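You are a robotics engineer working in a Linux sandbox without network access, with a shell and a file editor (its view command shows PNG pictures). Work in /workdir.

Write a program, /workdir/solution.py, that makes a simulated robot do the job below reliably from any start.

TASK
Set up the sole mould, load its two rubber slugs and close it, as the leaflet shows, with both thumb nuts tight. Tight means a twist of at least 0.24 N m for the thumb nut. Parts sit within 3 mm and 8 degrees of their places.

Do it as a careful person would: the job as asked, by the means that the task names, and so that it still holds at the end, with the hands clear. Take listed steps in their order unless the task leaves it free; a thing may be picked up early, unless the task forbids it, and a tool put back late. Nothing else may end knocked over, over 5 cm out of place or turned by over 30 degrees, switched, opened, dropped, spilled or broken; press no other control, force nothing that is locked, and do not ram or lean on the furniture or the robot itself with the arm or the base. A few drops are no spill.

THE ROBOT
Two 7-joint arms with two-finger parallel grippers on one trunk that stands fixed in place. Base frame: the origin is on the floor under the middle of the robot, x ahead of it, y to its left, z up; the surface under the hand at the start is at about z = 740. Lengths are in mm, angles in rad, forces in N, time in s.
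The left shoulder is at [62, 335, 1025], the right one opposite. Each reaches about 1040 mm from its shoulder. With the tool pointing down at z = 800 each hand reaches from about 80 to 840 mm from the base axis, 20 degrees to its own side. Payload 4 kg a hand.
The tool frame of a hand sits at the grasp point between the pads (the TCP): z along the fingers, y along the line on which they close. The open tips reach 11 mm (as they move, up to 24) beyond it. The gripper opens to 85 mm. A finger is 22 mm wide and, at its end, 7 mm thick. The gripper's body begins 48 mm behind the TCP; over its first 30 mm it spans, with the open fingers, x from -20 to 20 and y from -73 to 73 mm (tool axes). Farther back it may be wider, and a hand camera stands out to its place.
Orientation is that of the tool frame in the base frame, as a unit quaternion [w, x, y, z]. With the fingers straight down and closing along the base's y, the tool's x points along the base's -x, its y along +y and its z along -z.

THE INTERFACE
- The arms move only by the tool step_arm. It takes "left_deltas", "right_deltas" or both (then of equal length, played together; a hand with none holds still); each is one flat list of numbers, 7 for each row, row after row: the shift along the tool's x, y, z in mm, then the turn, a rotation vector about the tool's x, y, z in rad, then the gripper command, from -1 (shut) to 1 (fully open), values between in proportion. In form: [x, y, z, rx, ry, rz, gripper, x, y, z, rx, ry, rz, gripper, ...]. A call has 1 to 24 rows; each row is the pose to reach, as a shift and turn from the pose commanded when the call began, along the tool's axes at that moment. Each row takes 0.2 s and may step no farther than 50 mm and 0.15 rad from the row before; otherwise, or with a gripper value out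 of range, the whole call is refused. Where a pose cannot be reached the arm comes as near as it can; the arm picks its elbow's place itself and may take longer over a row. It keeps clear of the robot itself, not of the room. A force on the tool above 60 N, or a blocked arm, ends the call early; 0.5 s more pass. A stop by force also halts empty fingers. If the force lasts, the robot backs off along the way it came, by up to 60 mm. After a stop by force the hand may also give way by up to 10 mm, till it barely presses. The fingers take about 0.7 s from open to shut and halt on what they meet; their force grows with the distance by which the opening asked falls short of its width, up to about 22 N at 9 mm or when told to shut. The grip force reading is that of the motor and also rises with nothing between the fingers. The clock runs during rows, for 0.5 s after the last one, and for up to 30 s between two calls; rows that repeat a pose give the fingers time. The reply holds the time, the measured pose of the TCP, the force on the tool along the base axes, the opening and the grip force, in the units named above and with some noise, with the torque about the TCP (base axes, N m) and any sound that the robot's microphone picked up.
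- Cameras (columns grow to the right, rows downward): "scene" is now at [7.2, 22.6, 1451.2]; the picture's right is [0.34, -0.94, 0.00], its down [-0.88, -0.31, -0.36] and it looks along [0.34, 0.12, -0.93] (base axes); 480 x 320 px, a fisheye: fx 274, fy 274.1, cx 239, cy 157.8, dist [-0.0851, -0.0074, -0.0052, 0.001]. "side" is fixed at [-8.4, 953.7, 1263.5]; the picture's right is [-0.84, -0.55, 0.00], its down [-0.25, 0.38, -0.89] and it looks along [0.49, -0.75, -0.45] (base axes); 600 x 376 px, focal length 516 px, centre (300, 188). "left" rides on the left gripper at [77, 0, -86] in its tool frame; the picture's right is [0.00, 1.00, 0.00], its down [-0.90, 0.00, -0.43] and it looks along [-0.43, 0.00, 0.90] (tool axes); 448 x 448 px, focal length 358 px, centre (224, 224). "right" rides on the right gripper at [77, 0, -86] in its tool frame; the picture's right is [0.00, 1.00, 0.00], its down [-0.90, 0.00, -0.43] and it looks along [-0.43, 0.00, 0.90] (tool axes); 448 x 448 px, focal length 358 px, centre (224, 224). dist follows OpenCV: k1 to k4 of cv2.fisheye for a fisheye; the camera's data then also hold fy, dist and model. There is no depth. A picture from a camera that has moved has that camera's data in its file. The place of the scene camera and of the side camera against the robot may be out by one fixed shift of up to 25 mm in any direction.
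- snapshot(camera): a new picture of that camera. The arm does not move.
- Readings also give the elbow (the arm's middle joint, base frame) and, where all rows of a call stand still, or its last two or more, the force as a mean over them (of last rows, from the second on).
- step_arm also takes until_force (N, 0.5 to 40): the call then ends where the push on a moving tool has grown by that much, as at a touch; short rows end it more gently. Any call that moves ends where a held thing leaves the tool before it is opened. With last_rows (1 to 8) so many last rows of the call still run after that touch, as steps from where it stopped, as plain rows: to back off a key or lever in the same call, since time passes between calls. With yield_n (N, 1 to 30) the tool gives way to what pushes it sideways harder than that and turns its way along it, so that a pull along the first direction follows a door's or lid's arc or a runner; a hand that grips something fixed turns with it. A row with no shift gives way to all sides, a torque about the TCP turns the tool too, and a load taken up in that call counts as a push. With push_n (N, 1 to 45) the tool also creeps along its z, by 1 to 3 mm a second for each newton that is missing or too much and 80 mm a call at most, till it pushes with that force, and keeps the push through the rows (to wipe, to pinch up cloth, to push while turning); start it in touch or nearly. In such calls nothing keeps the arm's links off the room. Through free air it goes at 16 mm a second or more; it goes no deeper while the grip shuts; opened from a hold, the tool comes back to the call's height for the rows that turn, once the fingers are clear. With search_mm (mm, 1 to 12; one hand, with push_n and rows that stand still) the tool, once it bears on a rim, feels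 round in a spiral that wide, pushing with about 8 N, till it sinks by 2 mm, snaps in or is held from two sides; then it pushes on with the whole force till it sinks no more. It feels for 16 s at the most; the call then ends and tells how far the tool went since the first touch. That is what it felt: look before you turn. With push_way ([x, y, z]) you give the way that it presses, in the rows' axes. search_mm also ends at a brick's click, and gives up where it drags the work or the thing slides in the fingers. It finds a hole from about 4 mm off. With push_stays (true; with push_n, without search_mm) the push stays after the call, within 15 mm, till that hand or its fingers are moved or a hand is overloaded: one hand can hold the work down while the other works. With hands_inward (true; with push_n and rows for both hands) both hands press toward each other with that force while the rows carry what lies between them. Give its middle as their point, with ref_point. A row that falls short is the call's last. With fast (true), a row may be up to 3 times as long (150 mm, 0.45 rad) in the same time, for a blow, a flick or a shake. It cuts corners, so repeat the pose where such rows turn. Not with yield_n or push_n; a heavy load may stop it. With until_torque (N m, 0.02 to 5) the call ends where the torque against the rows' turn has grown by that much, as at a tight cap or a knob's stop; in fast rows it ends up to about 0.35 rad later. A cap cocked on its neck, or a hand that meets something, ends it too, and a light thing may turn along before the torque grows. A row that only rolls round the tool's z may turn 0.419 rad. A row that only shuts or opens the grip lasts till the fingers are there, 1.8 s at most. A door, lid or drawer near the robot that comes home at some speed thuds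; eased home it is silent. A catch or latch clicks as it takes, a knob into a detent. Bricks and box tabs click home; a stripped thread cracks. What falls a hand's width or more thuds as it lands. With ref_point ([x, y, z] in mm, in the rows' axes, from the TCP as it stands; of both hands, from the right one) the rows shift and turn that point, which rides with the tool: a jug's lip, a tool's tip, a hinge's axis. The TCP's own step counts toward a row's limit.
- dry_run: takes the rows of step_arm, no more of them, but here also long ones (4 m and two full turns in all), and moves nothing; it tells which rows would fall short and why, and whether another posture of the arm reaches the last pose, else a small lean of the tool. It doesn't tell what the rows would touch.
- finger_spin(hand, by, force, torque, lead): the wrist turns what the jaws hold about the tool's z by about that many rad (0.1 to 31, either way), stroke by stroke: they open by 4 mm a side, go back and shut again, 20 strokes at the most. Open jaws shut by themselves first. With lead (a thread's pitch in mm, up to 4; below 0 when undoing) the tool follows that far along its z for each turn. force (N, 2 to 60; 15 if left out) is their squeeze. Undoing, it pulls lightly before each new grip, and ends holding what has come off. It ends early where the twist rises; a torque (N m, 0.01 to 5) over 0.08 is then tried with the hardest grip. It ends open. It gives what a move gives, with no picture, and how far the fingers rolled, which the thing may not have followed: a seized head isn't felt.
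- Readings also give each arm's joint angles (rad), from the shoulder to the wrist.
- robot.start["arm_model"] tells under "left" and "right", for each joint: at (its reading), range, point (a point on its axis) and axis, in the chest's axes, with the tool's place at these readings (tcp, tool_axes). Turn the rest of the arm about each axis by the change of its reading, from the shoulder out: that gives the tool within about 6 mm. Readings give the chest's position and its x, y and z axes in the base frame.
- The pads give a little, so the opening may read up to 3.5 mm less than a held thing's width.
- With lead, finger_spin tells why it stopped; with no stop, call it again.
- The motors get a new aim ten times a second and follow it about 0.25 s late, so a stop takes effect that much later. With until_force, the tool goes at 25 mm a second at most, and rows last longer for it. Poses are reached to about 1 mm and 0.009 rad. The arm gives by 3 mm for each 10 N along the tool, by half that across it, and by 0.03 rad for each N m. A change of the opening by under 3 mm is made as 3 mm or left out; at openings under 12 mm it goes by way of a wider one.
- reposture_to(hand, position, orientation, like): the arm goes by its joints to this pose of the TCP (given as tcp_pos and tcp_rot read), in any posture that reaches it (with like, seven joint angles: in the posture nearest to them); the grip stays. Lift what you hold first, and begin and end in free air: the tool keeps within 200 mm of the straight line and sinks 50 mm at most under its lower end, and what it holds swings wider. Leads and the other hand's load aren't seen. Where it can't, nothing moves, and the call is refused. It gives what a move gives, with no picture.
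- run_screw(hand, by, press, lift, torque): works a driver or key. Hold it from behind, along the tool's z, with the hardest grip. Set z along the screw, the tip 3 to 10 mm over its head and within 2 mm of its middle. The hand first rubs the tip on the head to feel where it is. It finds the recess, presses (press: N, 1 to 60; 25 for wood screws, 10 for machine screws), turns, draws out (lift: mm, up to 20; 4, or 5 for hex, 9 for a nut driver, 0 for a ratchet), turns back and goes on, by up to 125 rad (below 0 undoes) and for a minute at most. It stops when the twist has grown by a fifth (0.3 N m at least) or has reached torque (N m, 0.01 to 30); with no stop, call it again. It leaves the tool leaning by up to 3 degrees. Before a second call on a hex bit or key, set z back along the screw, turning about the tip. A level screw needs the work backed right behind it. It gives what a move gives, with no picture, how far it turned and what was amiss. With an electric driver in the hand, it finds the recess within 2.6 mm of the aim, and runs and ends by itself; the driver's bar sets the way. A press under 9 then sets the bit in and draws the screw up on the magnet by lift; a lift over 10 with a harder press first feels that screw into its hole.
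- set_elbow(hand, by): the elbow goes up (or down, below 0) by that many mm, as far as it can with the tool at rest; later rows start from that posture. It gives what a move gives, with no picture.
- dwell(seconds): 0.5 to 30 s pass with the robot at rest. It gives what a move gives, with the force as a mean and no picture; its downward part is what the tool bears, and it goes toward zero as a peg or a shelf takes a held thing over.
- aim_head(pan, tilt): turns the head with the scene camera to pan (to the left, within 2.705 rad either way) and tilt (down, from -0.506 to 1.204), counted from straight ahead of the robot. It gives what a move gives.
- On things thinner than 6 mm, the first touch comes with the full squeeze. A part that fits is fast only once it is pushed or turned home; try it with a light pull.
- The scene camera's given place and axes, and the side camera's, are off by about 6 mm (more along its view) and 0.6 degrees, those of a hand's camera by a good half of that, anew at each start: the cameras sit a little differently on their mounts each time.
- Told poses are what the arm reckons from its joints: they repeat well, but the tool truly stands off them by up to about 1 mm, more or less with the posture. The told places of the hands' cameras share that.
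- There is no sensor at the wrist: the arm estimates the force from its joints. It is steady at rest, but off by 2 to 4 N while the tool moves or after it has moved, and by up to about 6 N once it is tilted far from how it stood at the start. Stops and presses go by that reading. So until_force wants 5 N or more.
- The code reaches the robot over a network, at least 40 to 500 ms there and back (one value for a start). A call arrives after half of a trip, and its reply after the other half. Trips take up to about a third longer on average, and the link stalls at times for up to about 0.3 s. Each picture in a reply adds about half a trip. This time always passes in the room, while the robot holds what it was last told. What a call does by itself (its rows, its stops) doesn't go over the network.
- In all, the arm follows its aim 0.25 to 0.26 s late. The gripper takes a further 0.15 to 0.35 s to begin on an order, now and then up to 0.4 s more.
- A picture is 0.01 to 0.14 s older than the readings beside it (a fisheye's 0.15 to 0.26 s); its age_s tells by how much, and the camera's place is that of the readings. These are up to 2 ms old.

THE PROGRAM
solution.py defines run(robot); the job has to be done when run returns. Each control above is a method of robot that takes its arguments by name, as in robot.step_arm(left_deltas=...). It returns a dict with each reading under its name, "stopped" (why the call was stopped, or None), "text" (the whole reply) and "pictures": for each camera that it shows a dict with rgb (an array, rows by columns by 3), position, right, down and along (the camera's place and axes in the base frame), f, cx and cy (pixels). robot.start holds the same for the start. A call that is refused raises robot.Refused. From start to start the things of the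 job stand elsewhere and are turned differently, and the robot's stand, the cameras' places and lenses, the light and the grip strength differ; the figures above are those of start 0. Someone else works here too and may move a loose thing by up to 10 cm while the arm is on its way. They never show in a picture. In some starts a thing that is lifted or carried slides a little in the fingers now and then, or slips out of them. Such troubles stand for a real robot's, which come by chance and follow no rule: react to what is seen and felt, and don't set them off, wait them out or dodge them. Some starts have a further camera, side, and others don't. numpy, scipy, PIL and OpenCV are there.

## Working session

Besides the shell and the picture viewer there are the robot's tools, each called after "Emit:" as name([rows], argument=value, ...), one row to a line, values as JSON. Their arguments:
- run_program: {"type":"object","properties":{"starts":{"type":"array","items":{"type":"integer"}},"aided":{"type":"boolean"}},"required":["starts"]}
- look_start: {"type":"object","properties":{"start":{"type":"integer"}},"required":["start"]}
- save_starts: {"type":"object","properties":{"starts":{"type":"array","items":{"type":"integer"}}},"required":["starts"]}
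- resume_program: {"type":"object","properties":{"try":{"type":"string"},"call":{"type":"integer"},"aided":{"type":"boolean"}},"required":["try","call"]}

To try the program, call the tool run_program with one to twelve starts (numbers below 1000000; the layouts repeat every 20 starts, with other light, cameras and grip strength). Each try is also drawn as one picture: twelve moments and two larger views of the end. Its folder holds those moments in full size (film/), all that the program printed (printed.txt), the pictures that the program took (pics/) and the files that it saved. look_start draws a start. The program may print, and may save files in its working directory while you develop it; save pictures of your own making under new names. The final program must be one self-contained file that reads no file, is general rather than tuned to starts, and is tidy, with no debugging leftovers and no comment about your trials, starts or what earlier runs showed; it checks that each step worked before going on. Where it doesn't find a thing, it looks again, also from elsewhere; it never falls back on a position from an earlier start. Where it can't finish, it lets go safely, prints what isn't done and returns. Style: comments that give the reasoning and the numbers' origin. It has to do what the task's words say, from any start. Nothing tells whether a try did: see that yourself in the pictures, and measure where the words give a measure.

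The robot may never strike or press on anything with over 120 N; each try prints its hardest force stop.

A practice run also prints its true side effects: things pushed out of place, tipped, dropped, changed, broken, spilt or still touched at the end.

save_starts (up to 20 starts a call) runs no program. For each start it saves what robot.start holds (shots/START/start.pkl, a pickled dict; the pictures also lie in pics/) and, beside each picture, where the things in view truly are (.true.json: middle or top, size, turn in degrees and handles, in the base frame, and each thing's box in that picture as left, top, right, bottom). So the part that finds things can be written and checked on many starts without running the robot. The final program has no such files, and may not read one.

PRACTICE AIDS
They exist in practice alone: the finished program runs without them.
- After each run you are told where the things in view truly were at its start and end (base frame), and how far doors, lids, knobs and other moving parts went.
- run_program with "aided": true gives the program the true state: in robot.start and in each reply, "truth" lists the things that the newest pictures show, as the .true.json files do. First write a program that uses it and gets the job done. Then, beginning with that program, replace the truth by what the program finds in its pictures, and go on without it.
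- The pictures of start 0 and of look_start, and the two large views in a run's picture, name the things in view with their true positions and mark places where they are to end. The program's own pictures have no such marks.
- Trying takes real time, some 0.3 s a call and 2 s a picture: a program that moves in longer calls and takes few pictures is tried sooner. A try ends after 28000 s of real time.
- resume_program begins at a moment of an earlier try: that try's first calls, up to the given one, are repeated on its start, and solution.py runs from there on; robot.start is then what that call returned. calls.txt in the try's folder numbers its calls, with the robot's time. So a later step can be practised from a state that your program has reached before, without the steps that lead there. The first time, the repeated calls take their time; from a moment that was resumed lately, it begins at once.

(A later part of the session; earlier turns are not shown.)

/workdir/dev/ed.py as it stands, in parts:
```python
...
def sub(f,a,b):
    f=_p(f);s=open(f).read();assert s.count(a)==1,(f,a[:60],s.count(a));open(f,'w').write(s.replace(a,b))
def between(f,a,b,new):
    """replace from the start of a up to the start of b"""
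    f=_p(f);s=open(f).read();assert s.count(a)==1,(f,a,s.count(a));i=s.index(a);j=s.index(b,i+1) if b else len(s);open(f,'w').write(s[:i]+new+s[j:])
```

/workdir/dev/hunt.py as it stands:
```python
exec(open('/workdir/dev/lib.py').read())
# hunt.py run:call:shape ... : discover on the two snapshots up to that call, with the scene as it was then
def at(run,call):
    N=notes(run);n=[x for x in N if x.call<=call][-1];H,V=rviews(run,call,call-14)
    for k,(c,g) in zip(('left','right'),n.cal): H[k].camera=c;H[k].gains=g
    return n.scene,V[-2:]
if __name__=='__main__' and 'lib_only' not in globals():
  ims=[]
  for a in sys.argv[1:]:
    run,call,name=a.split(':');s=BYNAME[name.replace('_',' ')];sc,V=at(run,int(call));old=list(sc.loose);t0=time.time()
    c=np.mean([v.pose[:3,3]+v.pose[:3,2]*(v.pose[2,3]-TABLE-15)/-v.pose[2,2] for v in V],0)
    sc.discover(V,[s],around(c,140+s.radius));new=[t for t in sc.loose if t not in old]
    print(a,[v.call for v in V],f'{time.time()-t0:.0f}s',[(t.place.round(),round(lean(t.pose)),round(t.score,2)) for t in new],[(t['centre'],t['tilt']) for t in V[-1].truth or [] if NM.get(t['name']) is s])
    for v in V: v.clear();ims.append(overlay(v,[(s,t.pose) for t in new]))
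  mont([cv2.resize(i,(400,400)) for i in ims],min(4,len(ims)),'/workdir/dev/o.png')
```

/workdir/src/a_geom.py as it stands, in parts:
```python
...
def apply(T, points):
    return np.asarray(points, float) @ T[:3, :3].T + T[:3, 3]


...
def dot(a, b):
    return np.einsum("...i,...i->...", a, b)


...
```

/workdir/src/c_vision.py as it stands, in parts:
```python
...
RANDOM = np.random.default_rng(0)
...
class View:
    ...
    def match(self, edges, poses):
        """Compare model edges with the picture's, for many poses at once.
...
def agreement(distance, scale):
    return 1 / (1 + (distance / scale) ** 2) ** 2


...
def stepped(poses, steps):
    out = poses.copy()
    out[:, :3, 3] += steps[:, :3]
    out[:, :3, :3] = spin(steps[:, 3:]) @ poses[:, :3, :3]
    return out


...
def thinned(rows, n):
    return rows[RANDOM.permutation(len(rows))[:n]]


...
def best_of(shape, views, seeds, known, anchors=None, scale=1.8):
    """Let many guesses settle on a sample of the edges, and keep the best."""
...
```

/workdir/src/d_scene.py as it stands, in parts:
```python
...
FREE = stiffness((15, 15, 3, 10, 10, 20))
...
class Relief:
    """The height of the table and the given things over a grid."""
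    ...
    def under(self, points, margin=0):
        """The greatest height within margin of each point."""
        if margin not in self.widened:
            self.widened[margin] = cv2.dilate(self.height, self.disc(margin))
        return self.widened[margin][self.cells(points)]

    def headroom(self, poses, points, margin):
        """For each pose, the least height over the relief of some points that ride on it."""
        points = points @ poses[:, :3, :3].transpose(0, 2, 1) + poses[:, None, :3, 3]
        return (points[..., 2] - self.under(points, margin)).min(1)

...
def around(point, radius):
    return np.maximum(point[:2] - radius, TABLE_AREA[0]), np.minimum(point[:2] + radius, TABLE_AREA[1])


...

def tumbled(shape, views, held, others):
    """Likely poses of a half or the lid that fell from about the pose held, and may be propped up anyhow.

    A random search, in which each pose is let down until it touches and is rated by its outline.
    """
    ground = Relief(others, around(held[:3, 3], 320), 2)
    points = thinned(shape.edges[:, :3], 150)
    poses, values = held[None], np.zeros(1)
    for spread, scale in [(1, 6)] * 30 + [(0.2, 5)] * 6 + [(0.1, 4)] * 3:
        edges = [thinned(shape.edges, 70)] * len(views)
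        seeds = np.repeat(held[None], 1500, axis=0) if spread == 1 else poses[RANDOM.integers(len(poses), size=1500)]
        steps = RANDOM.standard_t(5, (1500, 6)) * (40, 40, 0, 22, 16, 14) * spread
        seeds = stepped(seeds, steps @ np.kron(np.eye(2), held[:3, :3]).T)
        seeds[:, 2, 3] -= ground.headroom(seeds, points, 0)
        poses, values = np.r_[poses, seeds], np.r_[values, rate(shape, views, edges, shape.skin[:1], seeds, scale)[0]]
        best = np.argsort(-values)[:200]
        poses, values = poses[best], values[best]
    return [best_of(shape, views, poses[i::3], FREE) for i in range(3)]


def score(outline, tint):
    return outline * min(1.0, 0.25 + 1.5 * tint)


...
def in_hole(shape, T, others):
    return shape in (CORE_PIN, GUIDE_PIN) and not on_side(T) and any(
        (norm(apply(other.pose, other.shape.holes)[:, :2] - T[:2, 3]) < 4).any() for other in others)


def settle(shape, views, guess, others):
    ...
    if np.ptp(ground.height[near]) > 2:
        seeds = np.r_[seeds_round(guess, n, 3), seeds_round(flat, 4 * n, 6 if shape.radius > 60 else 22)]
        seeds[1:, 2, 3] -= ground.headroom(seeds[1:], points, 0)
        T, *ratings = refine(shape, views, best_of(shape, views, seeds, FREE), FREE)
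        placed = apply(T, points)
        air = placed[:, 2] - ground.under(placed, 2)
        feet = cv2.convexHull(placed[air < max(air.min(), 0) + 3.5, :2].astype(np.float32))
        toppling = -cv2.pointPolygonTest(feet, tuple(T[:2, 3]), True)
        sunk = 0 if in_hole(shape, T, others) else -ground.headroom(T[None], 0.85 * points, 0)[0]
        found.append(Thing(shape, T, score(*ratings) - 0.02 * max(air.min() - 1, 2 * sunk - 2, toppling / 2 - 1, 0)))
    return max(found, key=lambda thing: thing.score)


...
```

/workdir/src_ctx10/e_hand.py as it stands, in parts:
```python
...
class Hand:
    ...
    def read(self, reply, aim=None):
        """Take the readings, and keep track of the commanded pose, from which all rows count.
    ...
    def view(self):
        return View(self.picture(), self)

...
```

```bash
cd /workdir; sed -n 261,520p src/g_job.py; cat dev/t67.py; cat dev/inject.py; cat dev/tail.py
```

```text
                if plan.seat and plan.seat.hole and 4 < hand.pose[2, 3] - goal[2, 3] < entry - 1.2:
                    note('binds', err=hand.pose[:3, 3] - goal[:3, 3], force=hand.force)  #DEV
                    hand.sink(raised(goal, -3), 2 * TOUCH, (3,))  # a pin is apt to bind just inside its hole
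            short = hand.pose[2, 3] - goal[2, 3]
            note('down', err=hand.pose[:3, 3] - goal[:3, 3], force=hand.force, width=hand.width)  #DEV
            # A slug has no hole, so it is in place unless the touch shows that it has slid in the fingers.
            if not plan.seat or (short < 2 and (entry or short > -1.2 or attempt)):
                break
            # What a small part stands on tells its height, which one picture alone does not.
            stands = not shape.repeats and (-1.2 < short - entry < 2.5 or not entry)
            goal = self.line_up(plan, entry if stands else None)
            held = hand.pose @ hand.load.pose
            underside = abs(apply(held, foot * (1, 1, np.sign(held[2, 2])))[:, 2] - plan.goal[2, 3] + shape.size[2] / 2)
            note('under', low=underside.min(), high=underside.max())  #DEV
            # A part that is on its pins or in its hole already only has to be eased.
            engaged = underside.max() < entry - 2.5
            if (engaged and underside.max() < 3.5) or not self.lift(hand, 6 if engaged else entry + 6 - underside.min()):
                break
            if shape.repeats:
                goal = self.line_up(plan)  # a long part tips in the fingers where it touches
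            # Should the picture mislead, the later tries feel round its answer, by about the play in a hole.
            if attempt and entry:
                goal = shift(*circle(0.7 + 0.15 * attempt, n=8)[3 * attempt % 8]) @ goal
            if engaged:
                hand.feel(raised(goal, hand.pose[2, 3] - goal[2, 3]), 2 * TOUCH)
            else:
                hand.move(raised(goal, entry + 6))
            force = 2 * TOUCH if engaged else TOUCH
        else:
            raise Trouble(f"the {shape.name} does not go into its place")
        return self.let_go(hand)

    def lift(self, hand, height):
        """Draw the load straight up; False if it is caught, for the base would come with it."""
        return not hand.feel(raised(hand.aim, height), 2 * TOUCH)

    def let_go(self, hand):
        thing = Thing(hand.load.shape, hand.pose @ hand.load.pose)
        self.scene.loose.append(thing)
        hand.load = None
        hand.grip(hand.width + 7.5)
        hand.move(backed_off(hand.aim, STAND_OFF), 8)
        return thing

    def sits(self, thing, seat, views):
        """Whether the pictures show the thing in the seat.

        A part on pins or in a hole is either home or far from it. A slug has
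        to be seen well within the 3 mm allowed before it first counts as fitted.
        """
        scene, shape = self.scene, thing.shape
        scene.draw(views, scene.things(thing))
        goal, known = scene.mould() @ seat.pose, stiffness((3, 3, 1, 2, 2, 3))
        T, *ratings = refine(shape, views, best_of(shape, views, scatter(goal, 12, (1, 1, 0.3, 0, 0, 0.5)), known), known, goal)
        if score(*ratings) < 0.45:
            note('unseen', Thing(shape, T, score(*ratings)), views=views, ratings=ratings)  #DEV
            return False
        for view in views:
            view.draw(shape.solids, T)
        off = inv(self.sight_mould(views) @ seat.pose) @ T
        note('seated', Thing(shape, T, score(*ratings)), views=views, off=off[:3, 3], turn=rotvec(off[:3, :3]), ratings=ratings)  #DEV
        play = 3.5 if seat.entry else 3 if seat in scene.fitted else 2
        return norm(off[:2, 3]) < play and abs(off[2, 3]) < 3 and lean(off) < 5

    def book(self, thing, seat, fitted):
        scene = self.scene
        scene.fitted.pop(seat, None)
        scene.loose = [other for other in scene.loose if other is not thing]
        if fitted:
            scene.fitted[seat] = Thing(thing.shape, scene.mould() @ seat.pose)
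        else:
            scene.loose.append(thing)
        return fitted

    def confirm(self, thing, seat, views):
        """Book a thing as fitted or as loose; it gets a second, closer look before it counts as loose."""
        return self.book(thing, seat, self.sits(thing, seat, views)
                         or self.sits(thing, seat, self.look_twice(thing.place, 150 + thing.shape.radius)))

    def audit(self):
        """Check the base, all fitted parts that can still be seen, and the seats that are next."""
        scene, base = self.scene, self.scene.fixture(BASE)
        views = self.look_twice(scene.mould()[:3, 3] + 15 * UP, 270)
        scene.draw(views, [*scene.fitted.values(), *scene.loose, scene.fixture(LEAFLET)])
        # The lid may hide the stripe, so the outline alone has to show that the base has stayed.
        # If it is found neither there nor elsewhere, something has fallen over it.
        T, outline, _ = refine(BASE, views, base.pose, FLAT, scale=2.5)
        T = T if outline > 0.6 else (find_base(views) or base).pose
        note('base', Thing(BASE, T, outline), views=views, moved=gap(T, base.pose))  #DEV
        if np.dot(gap(T, base.pose), (1, 2)) > 3:
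            scene.move_mould(T)
            self.sightings = {}
        for seat in self.empty_seats():
            goal = Thing(seat.shape, scene.mould() @ seat.pose)
            thing = next((other for other in scene.loose if other.shape is seat.shape
                          and norm(other.place[:2] - goal.place[:2]) < 8), goal)
            if self.sits(thing, seat, views) and self.sits(thing, seat, self.look_twice(goal.place, 150 + seat.shape.radius)):
                self.book(thing, seat, True)
        self.gather()  # first, for what has fallen may be hiding what is fitted
        for seat, thing in list(scene.fitted.items()):
            scene.draw(views, scene.things(thing))
            if max(shown(view, thing) for view in views) > 0.7 and not self.confirm(thing, seat, views):
                print(f"a {thing.shape.name} has left its place")
        self.audit_due = False

    def advance(self, seats):
        """Bring one part into one of the seats, or at least a stage nearer."""
        scene, shape = self.scene, seats[0].shape
        self.gather()
        # Whatever keeps the fingers from a part, or lies astray on the mould, has to go first.
        things = [thing for thing in scene.loose if thing is self.hindrance]
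        things += [thing for thing in scene.loose if self.over_mould(thing.place)]
        things, self.hindrance = things[:1] or scene.kind(shape)[:len(seats)], None
        plan = self.fetch(things, seats if things[0].shape is shape else [])
        thing = self.deliver(plan)
        if plan.seat and not self.confirm(thing, plan.seat, [plan.hand.view()]):
            raise Trouble(f"the {shape.name} does not sit right")
        self.audit_due |= bool(plan.seat) and shape is RED  # the last sight of the inside

    def over_mould(self, point, margin=0):
        return (abs(apply(inv(self.scene.mould()), point)[:2]) < BASE.size[:2] / 2 + margin).all()

    def set_down(self, hand):
        """Put a load that cannot be fitted on a free spot, as it is held."""
        load, scene = hand.load, self.scene
        thing = Thing(load.shape, hand.pose @ load.pose)
        # Reckoned 6 mm up, as the fingertips may stand out under a load that has slid.
        grip, relief = Grip(shift(z=6 * np.sign(thing.pose[2, 2])) @ inv(load.pose), hand.width), Relief(scene.things())
        options = []
        for rest in rests(load.shape)[:2]:
            for site in free_sites(self.hands, scene, thing, rest):
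                costs = site.stances([hand], grip, relief)[1][0] + 9 * on_side(rest)
                options += [(cost, goal) for cost, goal in zip(costs, site.poses) if np.isfinite(cost)]
        if not options:
            raise Trouble(f"there is no room to put the {load.shape.name} down")
        goal = min(options, key=lambda option: option[0])[1]
        self.deliver(Plan(0, hand, grip, thing, thing.pose, 0, None, goal))

    def recover(self):
        """Leave both hands empty, and note where a part fell."""
        for hand in self.hands:
            self.audit_due |= self.surveyed and self.over_mould(hand.pose[:3, 3], 40)
            if hand.load and hand.width > hand.span - 5:
                self.set_down(hand)
            if hand.load:
                self.lost_at[hand.load.shape], hand.load = hand.pose[:3, 3], None

    def screw(self, seat):
        """Give the nut on a stud some two and a half turns, and tell how tight it is on its collar.

        That is 2 if it took the twist without turning, 1 if it took it after turning, else 0.
        In longer spells of turning the hand drifts off the nut's height, so each begins with a new look.
        """
        scene = self.scene
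        nut, seated = scene.fitted[seat], scene.mould()[2, 3] + ON_COLLAR + NUT.size[2] / 2
        site = Site(nut, twins(NUT, nut.pose), scene.things(nut), (12,))
        plan = cheapest(self.hands, scene, [site], [site], [make_grip(NUT, 0, 0, 0, 0, 0, HOLDS[NUT][0][4], 0)])
        if not plan:
            raise Trouble("no grip is free on the thumb nut")
        hand = plan.hand
        hand.opening = plan.opening
        self.go(hand, raised(plan.take, STAND_OFF))
        if hand.feel(pose(self.sight_nut(hand, nut) - plan.lying[:3, 3]) @ plan.take, TOUCH):
            raise Trouble("the fingers did not get round the thumb nut")
        height = hand.pose[2, 3]  #DEV
        reply = self.robot.finger_spin(hand=hand.side, by=15.0, force=15, torque=TORQUE, lead=PITCH)
        hand.read(reply)
        rolled, stopped = reply["fingers rolled"], reply["stopped"] or ""
        note('spin', rolled=rolled, strokes=reply["strokes"], stopped=stopped[-22:], sunk=height - hand.pose[2, 3], xy=hand.pose[:2, 3] - nut.place[:2], force=hand.force)  #DEV
        nut.pose = raised(nut.pose, max(-PITCH * rolled / (2 * np.pi), min(seated - nut.place[2], 0)))
        hand.grip(max(hand.width, plan.opening))
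        hand.move(raised(hand.aim, STAND_OFF))
        # In a weak grip the pads slip a little short of the torque, which still leaves a fifth to spare.
        slip = re.search(r"at about ([\d.]+) N m", stopped)
        twist = TORQUE if "torque asked" in stopped else float(slip[1]) if slip else 0
        return 0 if twist < 0.8 * TORQUE or nut.place[2] > seated + 3 else 2 if rolled < 0.5 else 1

    def sight_nut(self, hand, nut):
        """Update how far down its stud a nut is, and return its place as this hand sees it."""
        view = hand.view()
        self.scene.draw([view], self.scene.things(nut))
        known = stiffness((1.5, 1.5, 3, 0.3, 0.3, 1))
        T, *ratings = refine(NUT, [view], best_of(NUT, [view], scatter(nut.pose, 20, (1, 1, 2, 0, 0, 0)), known), known)
        note('nut', Thing(NUT, T, score(*ratings)), views=[view], off=T[:3, 3] - nut.place, z=T[2, 3] - 8 - self.scene.mould()[2, 3], lid=[(t['centre'], t['tilt']) for t in REC.truth or [] if 'lid' in t['name']])  #DEV
        if score(*ratings) < 0.45:
            raise Trouble("the thumb nut is not on its stud")
        nut.pose = raised(nut.pose, T[2, 3] - nut.place[2])
        return T[:3, 3]

    def tighten(self):
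        """Turn the nuts by turns, so that the lid stays level."""
        self.turns.append(self.screw(STEPS[-1][len(self.turns) % 2]))

    def empty_seats(self):
        """Those of the first step that is not complete."""
        steps = ([seat for seat in step if seat not in self.scene.fitted] for step in STEPS)
        return next(filter(None, steps), [])

    def left_to_do(self):
        if self.empty_seats():
            return f"the {self.empty_seats()[0].shape.name} and the parts after it are not fitted"
        # Tightening one nut may slacken the other, so each has to be found tight more than once.
        tight = all(sum(turns) >= 3 and turns[-1] for turns in (self.turns[::2], self.turns[1::2]))
        return None if tight else "the thumb nuts are not tight"

    def work(self):
        """Go on step by step; after any trouble, clear the hands and look again."""
        best, idle, upset = 0, 0, False
        while self.left_to_do() and idle < PATIENCE:
            try:
                if upset:
                    self.recover()
                upset = False
                if not self.surveyed:
                    self.survey()
                elif self.audit_due:
                    self.audit()
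                elif self.empty_seats():
                    self.advance(self.empty_seats())
                else:
                    self.tighten()
            except (Trouble, self.robot.Refused) as trouble:
                print(f"{trouble}; trying again")
                note('TROUBLE', text=str(trouble))  #DEV
                upset = True
            # The nuts have 9 mm to go each, which with the checks makes eight spells of turning.
            progress = len(self.scene.fitted) + min(len(self.turns), 8)
            best, idle = max(best, progress), 0 if progress > best else idle + 1

    def finish(self):
        """Put down whatever is still held, and take both hands away."""
        for _ in range(3):
            try:
                self.recover()
                for hand in self.hands:
                    hand.retire(Relief(self.scene.things()))
                return
            except (Trouble, self.robot.Refused) as trouble:
                print(f"{trouble}; trying again")


def run(robot):
    job = Job(robot)
    try:
        job.work()
    except Impossible as reason:
        print(f"Giving up: {reason}.")
    job.finish()
    undone = job.left_to_do()
    print(f"Not done: {undone}." if undone else "The mould is loaded and closed, and both thumb nuts are tight.")
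lib_only=1
exec(open('/workdir/dev/hunt.py').read())
import os
CASES=[]
if not os.path.exists('/workdir/dev/big.pkl'):
  for d in sorted(glob.glob('/workdir/runs/02[34]*/log.txt')):
    run=d.split('/')[-2];L=[l for l in open(d) if 'TROUBLE' in l and 'left the fingers' in l and any(k in l for k in('half','lid'))]
    if not L: continue
    N=notes(run);R=replies(run)
    for l in L:
        c=int(l.split()[0]);name=l.split('text=the ')[1].split(' left')[0];n=[x for x in N if x.call==c and x.tag=='TROUBLE'][0]
        g=[x for x in N if x.call<=c and x.tag=='grasp'][-1];side=[x for x in N if x.call<=c and x.tag=='plan'][-1].text.split()[3]
        P=lambda i:quatpose(R[i][2][side+'_tcp_pos'],R[i][2][side+'_tcp_rot']);held=P(c)@inv(P(g.call))@g.thing.pose
        audit=any(x.tag=='base' and c<x.call<c+9 for x in N);H,V=rviews(run,c+30,c);V=V[2:4] if audit else V[:2]
        if audit:  # skip second looks of the audit
            k=[x.call for x in N if x.tag=='cand' and x.call>c]
        for k,(cm,ga) in zip(('left','right'),n.cal): H[k].camera=cm;H[k].gains=ga
        tr=[(t['centre'],t['tilt']) for v in V for t in v.truth or [] if NM.get(t['name']) is BYNAME[name]]
        if len(V)<2 or not tr: continue
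        CASES.append((run,c,name,held,[(t.shape.name,t.pose) for t in n.scene.things()],n.scene.rim,[(v.picture,v.hand.side,v.tool,v.width,v.hand.camera,v.hand.gains) for v in V],tr[0]))
  pickle.dump(CASES,open('/workdir/dev/big.pkl','wb'))
CASES=pickle.load(open('/workdir/dev/big.pkl','rb'))
def load(case):
    run,c,name,held,T,rim,VV,tr=case;V=[]
    for p,side,tool,w,cm,ga in VV: h=FakeHand(side);h.pose=tool;h.width=w;h.camera=cm;h.gains=ga;V.append(View(p,h))
    sc=Scene();sc.rim=rim;T=[Thing(BYNAME[a],b) for a,b in T];sc.fixtures=T[:7];sc.loose=T[7:];return sc,V,BYNAME[name],held,tr
if __name__=='__main__' and 'no_main' not in globals():
  for case in CASES:
    sc,V,s,held,tr=load(case)
    if len(sys.argv)>1 and case[0][-3:] not in sys.argv[1:] or len(sys.argv)==1 and tr[1]<5 and tr[0][2]<790: continue
    sc.draw(V,sc.things());t0=time.time();G=tumbled(s,V,held,sc.things());t1=time.time()-t0;o=''
    for g in G:
        r=refine(s,V,g,FREE);t=settle(s,V,g,sc.things());o+=f' | {norm(g[:3,3]-tr[0]):.0f}mm {r[1]:.2f} -> {norm(t.place-tr[0]):.0f}mm t{lean(t.pose):.0f} {t.score:.2f}'
    print(case[0][-3:],case[1],s.name[:3],'d',(np.array(tr[0])-held[:3,3]).round()[:2],'t',tr[1],f'{t1:.0f}s',o,flush=True)
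_play=Hand.play;INJ={'n':0,'seen':None,'rng':None}
def play(h,poses,**kw):
    if h.load and len(poses)>9 and not kw and INJ['seen'] is not h.load:
        if INJ['rng'] is None: INJ['rng']=np.random.default_rng(int(np.asarray(REC.start['pictures']['left']['rgb']).sum()))
        r=INJ['rng'];INJ['seen']=h.load;s=h.load.shape;p,m=ODDS.get(s,(0,0))
        if INJ.get(s,0)<m and r.random()<p:
            INJ[s]=INJ.get(s,0)+1;k=int(r.integers(2,len(poses)-4));o=h.opening;load=h.load
            _play(h,poses[:k]);note('INJECT',what=load.shape.name,at=h.pose[:3,3],k=k,of=len(poses))
            h.load=None;h.opening=h.span+7;_play(h,poses[k:k+3]);h.opening=o;_play(h,[h.aim]);_play(h,[h.aim]);h.load=load
            if h.width<h.span-5: raise Dropped(f"the {load.shape.name} left the fingers")
            return False
    return _play(h,poses,**kw)
Hand.play=play
_hunt=_Job.hunt;T0=time.time()
def hunt(s,shape):
    if s.vain_hunts or time.time()-T0>2700: raise Impossible('dev limit')
    return _hunt(s,shape)
_Job.hunt=hunt
_look=_Job.look;LOOKS={'n':0,'g':0}
def look(s,*a):
    n=len(s.scene.fitted)+len(s.turns);LOOKS['n']=LOOKS['n']+1 if n==LOOKS['g'] else 0;LOOKS['g']=n
    if LOOKS['n']>55: LOOKS['n']=0;raise Impossible('dev limit on looks')
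    return _look(s,*a)
_Job.look=look
import pickle,time,os,traceback
class Rec:
    def __init__(s,r):
        s.r=r;s.start=r.start;s.Refused=r.Refused;s.n=0;s.t=0;s.f=open('replies.pkl','wb');s.truth=None;s.save('start',{},r.start)
    def save(s,name,kw,o):
        o=dict(o);o['pictures']={k:{**p,'rgb':cv2.imencode('.png',np.asarray(p['rgb']))[1]} for k,p in o.get('pictures',{}).items()}
        pickle.dump((name,kw,o),s.f);s.f.flush()
    def __getattr__(s,name):
        def call(**kw):
            o=getattr(s.r,name)(**kw);s.n+=1;s.t=o.get('time_s',s.t);s.save(name,kw,o)
            if name=='snapshot': s.truth=o.get('truth')
            x=[k for k in o if not k.startswith(('left_','right_','chest','head','text','truth','time_s','pictures','stopped','fingers r','stops so','strokes','taken','stopped')) and 'allow a turn' not in k and o[k]!='row 1']
            st=o['stopped']
            if x or (st and 'changed by as much' not in st and name!='finger_spin'): note('reply',stopped=st and st[:110],extra={k:o[k] for k in x})
            return o
        return call
REC=None;LOG=None;NOTES=None;SAVED={}
def fmt(v):
    if isinstance(v,(list,tuple,np.ndarray)) and not isinstance(v,str): return '['+' '.join(fmt(x) for x in v)+']'
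    if isinstance(v,(float,np.floating)): return f'{v:.2f}'.rstrip('0').rstrip('.') if abs(v)<1 else f'{v:.1f}'
    return str(v)
def pack(t): return (t.shape.name,t.pose.copy(),t.score)
def note(tag,thing=None,views=(),quiet=False,scene=None,hands=None,plan=None,**kw):
    if REC is None or quiet: return
    o=f'{REC.n} {REC.t:.0f}s {tag}'
    if thing:
        o+=f' {thing.shape.name} s{thing.score:.2f}'
        if tag in('measure','cand'):o+=f' {fmt(thing.place)} t{lean(thing.pose):.0f}'
        tr=[t for t in REC.truth or [] if norm(thing.place-t['centre'])<12 and thing.shape.name.split()[0] in t['name']] if tag!='cand' else []
        if tr: o+=f" tru{fmt(thing.place-tr[0]['centre'])}t{tr[0].get('tilt')}"
    if plan:
        pit=angle_between(-plan.grip.tool[:3,2],UP);o+=f" {plan.hand.side} {plan.thing.shape.name} c{plan.cost:.1f} p{pit:.0f} o{plan.opening-plan.grip.width:.0f} {'seat' if plan.seat else 'RELAY'}{fmt(plan.goal[:2,3].round())}"
    if scene: o+=' '+fmt(scene.mould()[:3,3])+' '+' '.join(f'{sum(t.shape is s for t in scene.loose)}' for s in PARTS)+' fix'+fmt([t.score for t in scene.fixtures])
    o+=''.join(f' {k}={fmt(v)}' for k,v in kw.items());LOG.write(o+'\n');LOG.flush()
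    for v in views:
        if not hasattr(v,'id'):
            v.id=len(SAVED);SAVED[v.id]=1;pickle.dump(('view',v.id,v.hand.side,cv2.imencode('.png',v.image)[1],None,v.f,v.centre,v.tool,v.width,v.hand.camera,v.hand.gains),NOTES)
    sc=JOB.scene
    pickle.dump(('note',o,thing and pack(thing),[v.id for v in views],[[pack(t) for t in l] for l in(sc.fixtures,sc.fitted.values(),sc.loose)],sc.rim,[(h.camera,h.gains) for h in JOB.hands],REC.truth),NOTES);NOTES.flush()
_run=run;_Job=Job
def Job(robot):
    global JOB
    JOB=_Job(robot);return JOB
def run(robot):
    global REC,LOG,NOTES
    REC=Rec(robot);LOG=open('log.txt','w');NOTES=open('notes.pkl','wb');t=time.time();c=time.process_time()
    try: _run(REC)
    except Exception: LOG.write(traceback.format_exc());print('CRASH')
    finally: note('END',real=time.time()-t,cpu=time.process_time()-c)
```

```bash
cd /workdir; time python3 dev/t67.py 2>&1 | cut -c1-220; cat dev/mode_g.py dev/mode_b.py dev/mode_l.py
```

```text
220 359 sil d [-18.  63.] t 12 2s  | 243mm 0.93 -> 242mm t90 0.35 | 237mm 0.90 -> 234mm t90 0.52 | 232mm 0.76 -> 229mm t91 0.55
220 394 lid d [ 9. 71.] t 7 2s  | 1mm 0.87 -> 1mm t7 0.85 | 1mm 0.87 -> 1mm t7 0.85 | 1mm 0.87 -> 1mm t7 0.85
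224 447 red d [-23.  68.] t 21 2s  | 1mm 0.83 -> 1mm t21 0.83 | 1mm 0.83 -> 1mm t20 0.83 | 1mm 0.83 -> 1mm t21 0.83
225 589 lid d [110.  46.] t 14 2s  | 18mm 0.38 -> 1mm t15 0.89 | 150mm 0.40 -> 144mm t39 -0.07 | 3mm 0.89 -> 1mm t15 0.89
230 448 red d [-63.  34.] t 90 2s  | 117mm 0.33 -> 110mm t90 0.10 | 82mm 0.28 -> 79mm t0 0.16 | 20mm 0.32 -> 20mm t0 0.40
233 449 sil d [-21.  72.] t 5 2s  | 225mm 0.76 -> 225mm t36 0.41 | 258mm 0.69 -> 246mm t36 0.48 | 179mm 0.79 -> 175mm t36 -0.07
233 552 lid d [93. 35.] t 36 2s  | 90mm 0.57 -> 104mm t78 -0.02 | 95mm 0.55 -> 89mm t78 0.05 | 93mm 0.57 -> 94mm t77 -0.00
240 413 red d [-70.  45.] t 90 2s  | 268mm 0.62 -> 268mm t42 -0.43 | 106mm 0.33 -> 97mm t0 0.18 | 263mm 0.39 -> 265mm t40 -0.72
240 449 red d [-4. 45.] t 90 2s  | 1mm 0.75 -> 1mm t91 0.75 | 1mm 0.75 -> 1mm t91 0.75 | 1mm 0.75 -> 1mm t91 0.75
240 526 lid d [ 7. 75.] t 14 2s  | 1mm 0.87 -> 1mm t14 0.87 | 1mm 0.87 -> 1mm t14 0.87 | 1mm 0.87 -> 1mm t14 0.87
242 361 sil d [-24.  58.] t 19 2s  | 0mm 0.86 -> 0mm t19 0.86 | 0mm 0.86 -> 0mm t19 0.86 | 0mm 0.86 -> 0mm t19 0.86
243 377 sil d [-37.  49.] t 11 2s  | 1mm 0.90 -> 1mm t11 0.43 | 1mm 0.90 -> 10mm t0 0.38 | 1mm 0.90 -> 1mm t11 0.42
244 390 sil d [-13.  50.] t 5 2s  | 1mm 0.90 -> 1mm t5 0.90 | 1mm 0.90 -> 1mm t5 0.90 | 1mm 0.90 -> 1mm t5 0.90
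244 416 sil d [-75.  64.] t 24 2s  | 119mm 0.68 -> 118mm t39 0.29 | 84mm 0.61 -> 83mm t61 0.17 | 116mm 0.68 -> 115mm t39 0.53
244 468 red d [-123.   23.] t 180 2s  | 142mm 0.35 -> 120mm t90 0.14 | 160mm 0.36 -> 150mm t0 0.11 | 159mm 0.39 -> 129mm t0 0.12
244 493 red d [-17.  -2.] t 164 2s  | 1mm 0.72 -> 1mm t16 0.72 | 1mm 0.72 -> 1mm t16 0.72 | 1mm 0.72 -> 1mm t16 0.72
245 388 sil d [-18.  56.] t 11 2s  | 221mm 0.54 -> 232mm t0 0.07 | 1mm 0.92 -> 1mm t11 0.65 | 248mm 0.78 -> 261mm t0 0.10
247 475 lid d [68. 18.] t 7 2s  | 3mm 0.73 -> 3mm t7 0.73 | 3mm 0.73 -> 3mm t7 0.73 | 3mm 0.73 -> 3mm t7 0.73
248 368 sil d [-22.  57.] t 16 2s  | 1mm 0.93 -> 1mm t16 0.93 | 1mm 0.93 -> 1mm t16 0.93 | 1mm 0.93 -> 1mm t16 0.93
249 450 sil d [-73.  88.] t 26 2s  | 415mm 0.48 -> 414mm t9 0.41 | 412mm 0.57 -> 413mm t15 0.17 | 412mm 0.58 -> 412mm t11 0.45
249 476 sil d [-16.  32.] t 25 2s  | 1mm 0.87 -> 1mm t23 0.87 | 1mm 0.87 -> 1mm t23 0.87 | 1mm 0.87 -> 1mm t23 0.87
249 544 red d [-33.   8.] t 23 2s  | 2mm 0.88 -> 1mm t22 0.88 | 2mm 0.88 -> 1mm t22 0.88 | 2mm 0.88 -> 1mm t22 0.88
250 411 red d [-73.  32.] t 90 2s  | 88mm 0.32 -> 67mm t0 0.16 | 81mm 0.31 -> 92mm t0 0.16 | 97mm 0.39 -> 88mm t0 0.16
251 377 sil d [-16.  46.] t 6 2s  | 1mm 0.88 -> 1mm t6 0.88 | 1mm 0.88 -> 1mm t6 0.88 | 1mm 0.88 -> 1mm t6 0.88
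251 403 sil d [-20.  59.] t 6 2s  | 1mm 0.89 -> 1mm t6 0.89 | 1mm 0.89 -> 1mm t6 0.89 | 1mm 0.89 -> 1mm t6 0.89
251 447 red d [-76.  25.] t 90 2s  | 74mm 0.26 -> 83mm t8 0.22 | 105mm 0.35 -> 87mm t0 0.18 | 46mm 0.23 -> 22mm t0 0.36
251 475 red d [ -6. -49.] t 90 2s  | 0mm 0.78 -> 1mm t90 0.78 | 1mm 0.78 -> 1mm t90 0.78 | 1mm 0.78 -> 1mm t90 0.78
251 566 lid d [41. 57.] t 11 2s  | 1mm 0.88 -> 1mm t11 0.88 | 1mm 0.88 -> 1mm t11 0.88 | 1mm 0.88 -> 1mm t11 0.88
251 592 lid d [109.  61.] t 16 2s  | 1mm 0.85 -> 0mm t16 0.85 | 0mm 0.85 -> 0mm t16 0.85 | 0mm 0.85 -> 0mm t16 0.85
ODDS={GUIDE_PIN:(.6,3),INSERT:(.5,1),HEEL:(.4,1),TOE:(.4,1)}
STEPS[:]=STEPS[:3]+[STEPS[5]]
_Job.left_to_do=lambda s:s.empty_seats() and 'parts'
ODDS={SILVER:(.7,2),RED:(.7,2),LID:(.8,3)}
STEPS[:]=STEPS[:9]
_Job.left_to_do=lambda s:s.empty_seats() and 'parts'
_fetch=_Job.fetch
def fetch(s,things,seats):
    p=_fetch(s,things,seats);h=p.hand;sh=p.thing.shape
    if sh in ON_BACK and ('back',sh) not in INJ:
        INJ['back',sh]=1
        if (int(np.asarray(REC.start['pictures']['left']['rgb']).sum())+(sh is RED))%2:
            held=h.pose@h.load.pose;T=raised(held,25)@blend(np.eye(4),ON_BACK[sh],.72)@inv(h.load.pose);top=raised(h.aim,25)
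            if h.strain(T[None])[0]<1 and headroom(Relief(s.scene.things()),T[None],40,3)[0]>3:
                h.move(top);h.move(T);note('INJECT',what=sh.name,back=1);load,h.load=h.load,None;h.grip(60);h.move(raised(backed_off(h.aim,30),40));h.move(raised(top,60));h.load=load;h.grip(0) if 0 else None;h.span=200
                raise Dropped('tipped')
    return p
_Job.fetch=fetch
ODDS={CORE_PIN:(.2,1),SLUG:(.3,1),SILVER:(.45,1),RED:(.45,1),LID:(.45,1),COLLAR:(.4,1),NUT:(.4,1)}
real	1m39.477s
user	1m37.775s
sys	0m0.761s
```

```bash
cd /workdir; cp -r src src_ctx11; python3 - <<'E'
exec(open('dev/ed.py').read())
between('d_scene.py','def tumbled(','def score(','''def tumbled(shape, views, held, others):
    """Likely poses of a half or the lid that fell from about the pose held, and may be propped up anyhow.

    A random search, in which each pose is let down until it touches and is rated by its outline.
    """
    ground = Relief(others, around(held[:3, 3], 320), 2)
    points = thinned(shape.edges[:, :3], 150)
    poses, values = held[None], np.zeros(1)
    for spread, scale in [(1, 6)] * 50 + [(0.2, 5)] * 10 + [(0.1, 4)] * 3:
        seeds = np.repeat(held[None], 1500, axis=0) if spread == 1 else poses[RANDOM.integers(len(poses), size=1500)]
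        steps = RANDOM.standard_t(5, (1500, 6)) * (45, 45, 0, 22, 16, 14) * spread
        seeds = stepped(seeds, steps @ np.kron(np.eye(2), held[:3, :3]).T)
        seeds[:, 2, 3] -= ground.headroom(seeds, points, 0)
        edges = thinned(shape.edges, 70)
        seen, distance = np.concatenate([view.match(edges, seeds)[:2] for view in views], axis=2)
        # Of a pose that is mostly out of sight, the few edges left may fit by chance.
        poses, values = np.r_[poses, seeds], np.r_[values, dot(seen, agreement(distance, scale)) / (seen.sum(1) + 30)]
        best = np.argsort(-values)[:200]
        poses, values = poses[best], values[best]
    return [best_of(shape, views, poses[i::3], FREE) for i in range(3)]


''')
sub('d_scene.py','''        sunk = 0 if in_hole(shape, T, others) else -ground.headroom(T[None], 0.85 * points, 0)[0]
''','''        # A large part may have a pin or a stud standing close beside it, or in one of its holes.
        core = apply(T, 0.85 * points)
        sunk = np.percentile(ground.under(core) - core[:, 2], 95 if shape.radius > 60 else 100) * (not in_hole(shape, T, others))
''')
E
cat dev/ed.py; time python3 dev/t67.py 2>&1 | cut -c1-160
```

```text
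import os
def _p(f): return next(p for p in('/workdir/'+f,'/workdir/src/'+f) if os.path.exists(p))
def sub(f,a,b):
    f=_p(f);s=open(f).read();assert s.count(a)==1,(f,a[:60],s.count(a));open(f,'w').write(s.replace(a,b))
def between(f,a,b,new):
    """replace from the start of a up to the start of b"""
    f=_p(f);s=open(f).read();assert s.count(a)==1,(f,a,s.count(a));i=s.index(a);j=s.index(b,i+1) if b else len(s);open(f,'w').write(s[:i]+new+s[j:])
220 359 sil d [-18.  63.] t 12 4s  | 1mm 0.89 -> 0mm t12 0.89 | 0mm 0.89 -> 0mm t12 0.89 | 141mm 0.49 -> 142mm t64 0.21
220 394 lid d [ 9. 71.] t 7 3s  | 1mm 0.87 -> 1mm t7 0.85 | 1mm 0.87 -> 1mm t7 0.85 | 1mm 0.87 -> 1mm t7 0.85
224 447 red d [-23.  68.] t 21 3s  | 1mm 0.83 -> 1mm t20 0.83 | 1mm 0.83 -> 1mm t21 0.83 | 1mm 0.83 -> 1mm t20 0.83
225 589 lid d [110.  46.] t 14 3s  | 1mm 0.89 -> 1mm t15 0.89 | 1mm 0.89 -> 1mm t15 0.89 | 1mm 0.89 -> 1mm t15 0.89
230 448 red d [-63.  34.] t 90 3s  | 107mm 0.31 -> 84mm t90 0.12 | 108mm 0.45 -> 91mm t90 0.18 | 74mm 0.29 -> 58mm t0 0.14
233 449 sil d [-21.  72.] t 5 3s  | 1mm 0.91 -> 1mm t5 0.91 | 1mm 0.91 -> 1mm t5 0.91 | 1mm 0.91 -> 1mm t5 0.91
233 552 lid d [93. 35.] t 36 3s  | 1mm 0.85 -> 1mm t36 0.72 | 1mm 0.85 -> 1mm t36 0.72 | 1mm 0.85 -> 1mm t36 0.72
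240 413 red d [-70.  45.] t 90 3s  | 105mm 0.44 -> 74mm t90 0.12 | 19mm 0.19 -> 22mm t0 0.35 | 102mm 0.40 -> 91mm t71 0.22
240 449 red d [-4. 45.] t 90 3s  | 1mm 0.75 -> 1mm t91 0.75 | 1mm 0.75 -> 1mm t91 0.75 | 1mm 0.75 -> 1mm t91 0.75
240 526 lid d [ 7. 75.] t 14 3s  | 1mm 0.87 -> 1mm t14 0.87 | 1mm 0.87 -> 1mm t14 0.87 | 2mm 0.87 -> 1mm t14 0.87
242 361 sil d [-24.  58.] t 19 3s  | 0mm 0.86 -> 0mm t19 0.86 | 0mm 0.86 -> 0mm t19 0.86 | 0mm 0.86 -> 0mm t19 0.86
243 377 sil d [-37.  49.] t 11 3s  | 1mm 0.90 -> 1mm t11 0.90 | 1mm 0.90 -> 1mm t11 0.90 | 1mm 0.90 -> 1mm t11 0.90
244 390 sil d [-13.  50.] t 5 3s  | 1mm 0.90 -> 1mm t5 0.90 | 1mm 0.90 -> 1mm t5 0.90 | 1mm 0.90 -> 1mm t5 0.90
244 416 sil d [-75.  64.] t 24 3s  | 1mm 0.84 -> 1mm t23 0.72 | 1mm 0.84 -> 1mm t23 0.72 | 1mm 0.84 -> 1mm t23 0.72
244 468 red d [-123.   23.] t 180 3s  | 156mm 0.30 -> 118mm t90 0.14 | 148mm 0.30 -> 123mm t90 0.12 | 157mm 0.40 -> 145mm t0 0.11
244 493 red d [-17.  -2.] t 164 3s  | 1mm 0.72 -> 1mm t16 0.72 | 1mm 0.72 -> 1mm t16 0.72 | 1mm 0.72 -> 1mm t16 0.72
245 388 sil d [-18.  56.] t 11 3s  | 1mm 0.92 -> 1mm t11 0.92 | 1mm 0.92 -> 1mm t11 0.92 | 1mm 0.92 -> 1mm t11 0.92
247 475 lid d [68. 18.] t 7 3s  | 3mm 0.73 -> 3mm t7 0.73 | 3mm 0.73 -> 3mm t7 0.73 | 3mm 0.73 -> 3mm t7 0.73
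248 368 sil d [-22.  57.] t 16 3s  | 1mm 0.93 -> 1mm t16 0.93 | 1mm 0.93 -> 1mm t16 0.93 | 1mm 0.93 -> 1mm t16 0.93
249 450 sil d [-73.  88.] t 26 3s  | 230mm 0.48 -> 229mm t61 0.10 | 262mm 0.50 -> 264mm t41 0.34 | 230mm 0.46 -> 228mm t90 -0.25
249 476 sil d [-16.  32.] t 25 3s  | 1mm 0.87 -> 1mm t23 0.87 | 1mm 0.87 -> 1mm t23 0.87 | 1mm 0.87 -> 1mm t23 0.87
249 544 red d [-33.   8.] t 23 3s  | 1mm 0.88 -> 1mm t22 0.88 | 2mm 0.88 -> 1mm t22 0.88 | 1mm 0.88 -> 1mm t22 0.88
250 411 red d [-73.  32.] t 90 3s  | 1mm 0.86 -> 1mm t89 0.86 | 1mm 0.86 -> 1mm t89 0.86 | 1mm 0.86 -> 1mm t89 0.86
251 377 sil d [-16.  46.] t 6 3s  | 1mm 0.88 -> 1mm t6 0.88 | 1mm 0.88 -> 1mm t6 0.88 | 1mm 0.88 -> 1mm t6 0.88
251 403 sil d [-20.  59.] t 6 3s  | 1mm 0.89 -> 1mm t6 0.89 | 1mm 0.89 -> 1mm t6 0.89 | 1mm 0.89 -> 1mm t6 0.89
251 447 red d [-76.  25.] t 90 3s  | 81mm 0.44 -> 62mm t90 0.22 | 47mm 0.43 -> 1mm t88 0.87 | 51mm 0.44 -> 1mm t92 0.80
251 475 red d [ -6. -49.] t 90 3s  | 0mm 0.78 -> 1mm t90 0.78 | 1mm 0.78 -> 1mm t90 0.78 | 0mm 0.78 -> 1mm t90 0.78
251 566 lid d [41. 57.] t 11 3s  | 1mm 0.88 -> 1mm t11 0.88 | 1mm 0.88 -> 1mm t11 0.88 | 1mm 0.88 -> 1mm t11 0.88
251 592 lid d [109.  61.] t 16 3s  | 0mm 0.85 -> 0mm t16 0.85 | 0mm 0.85 -> 0mm t16 0.85 | 0mm 0.85 -> 0mm t16 0.85
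real	2m11.959s
user	2m10.543s
sys	0m0.768s
```

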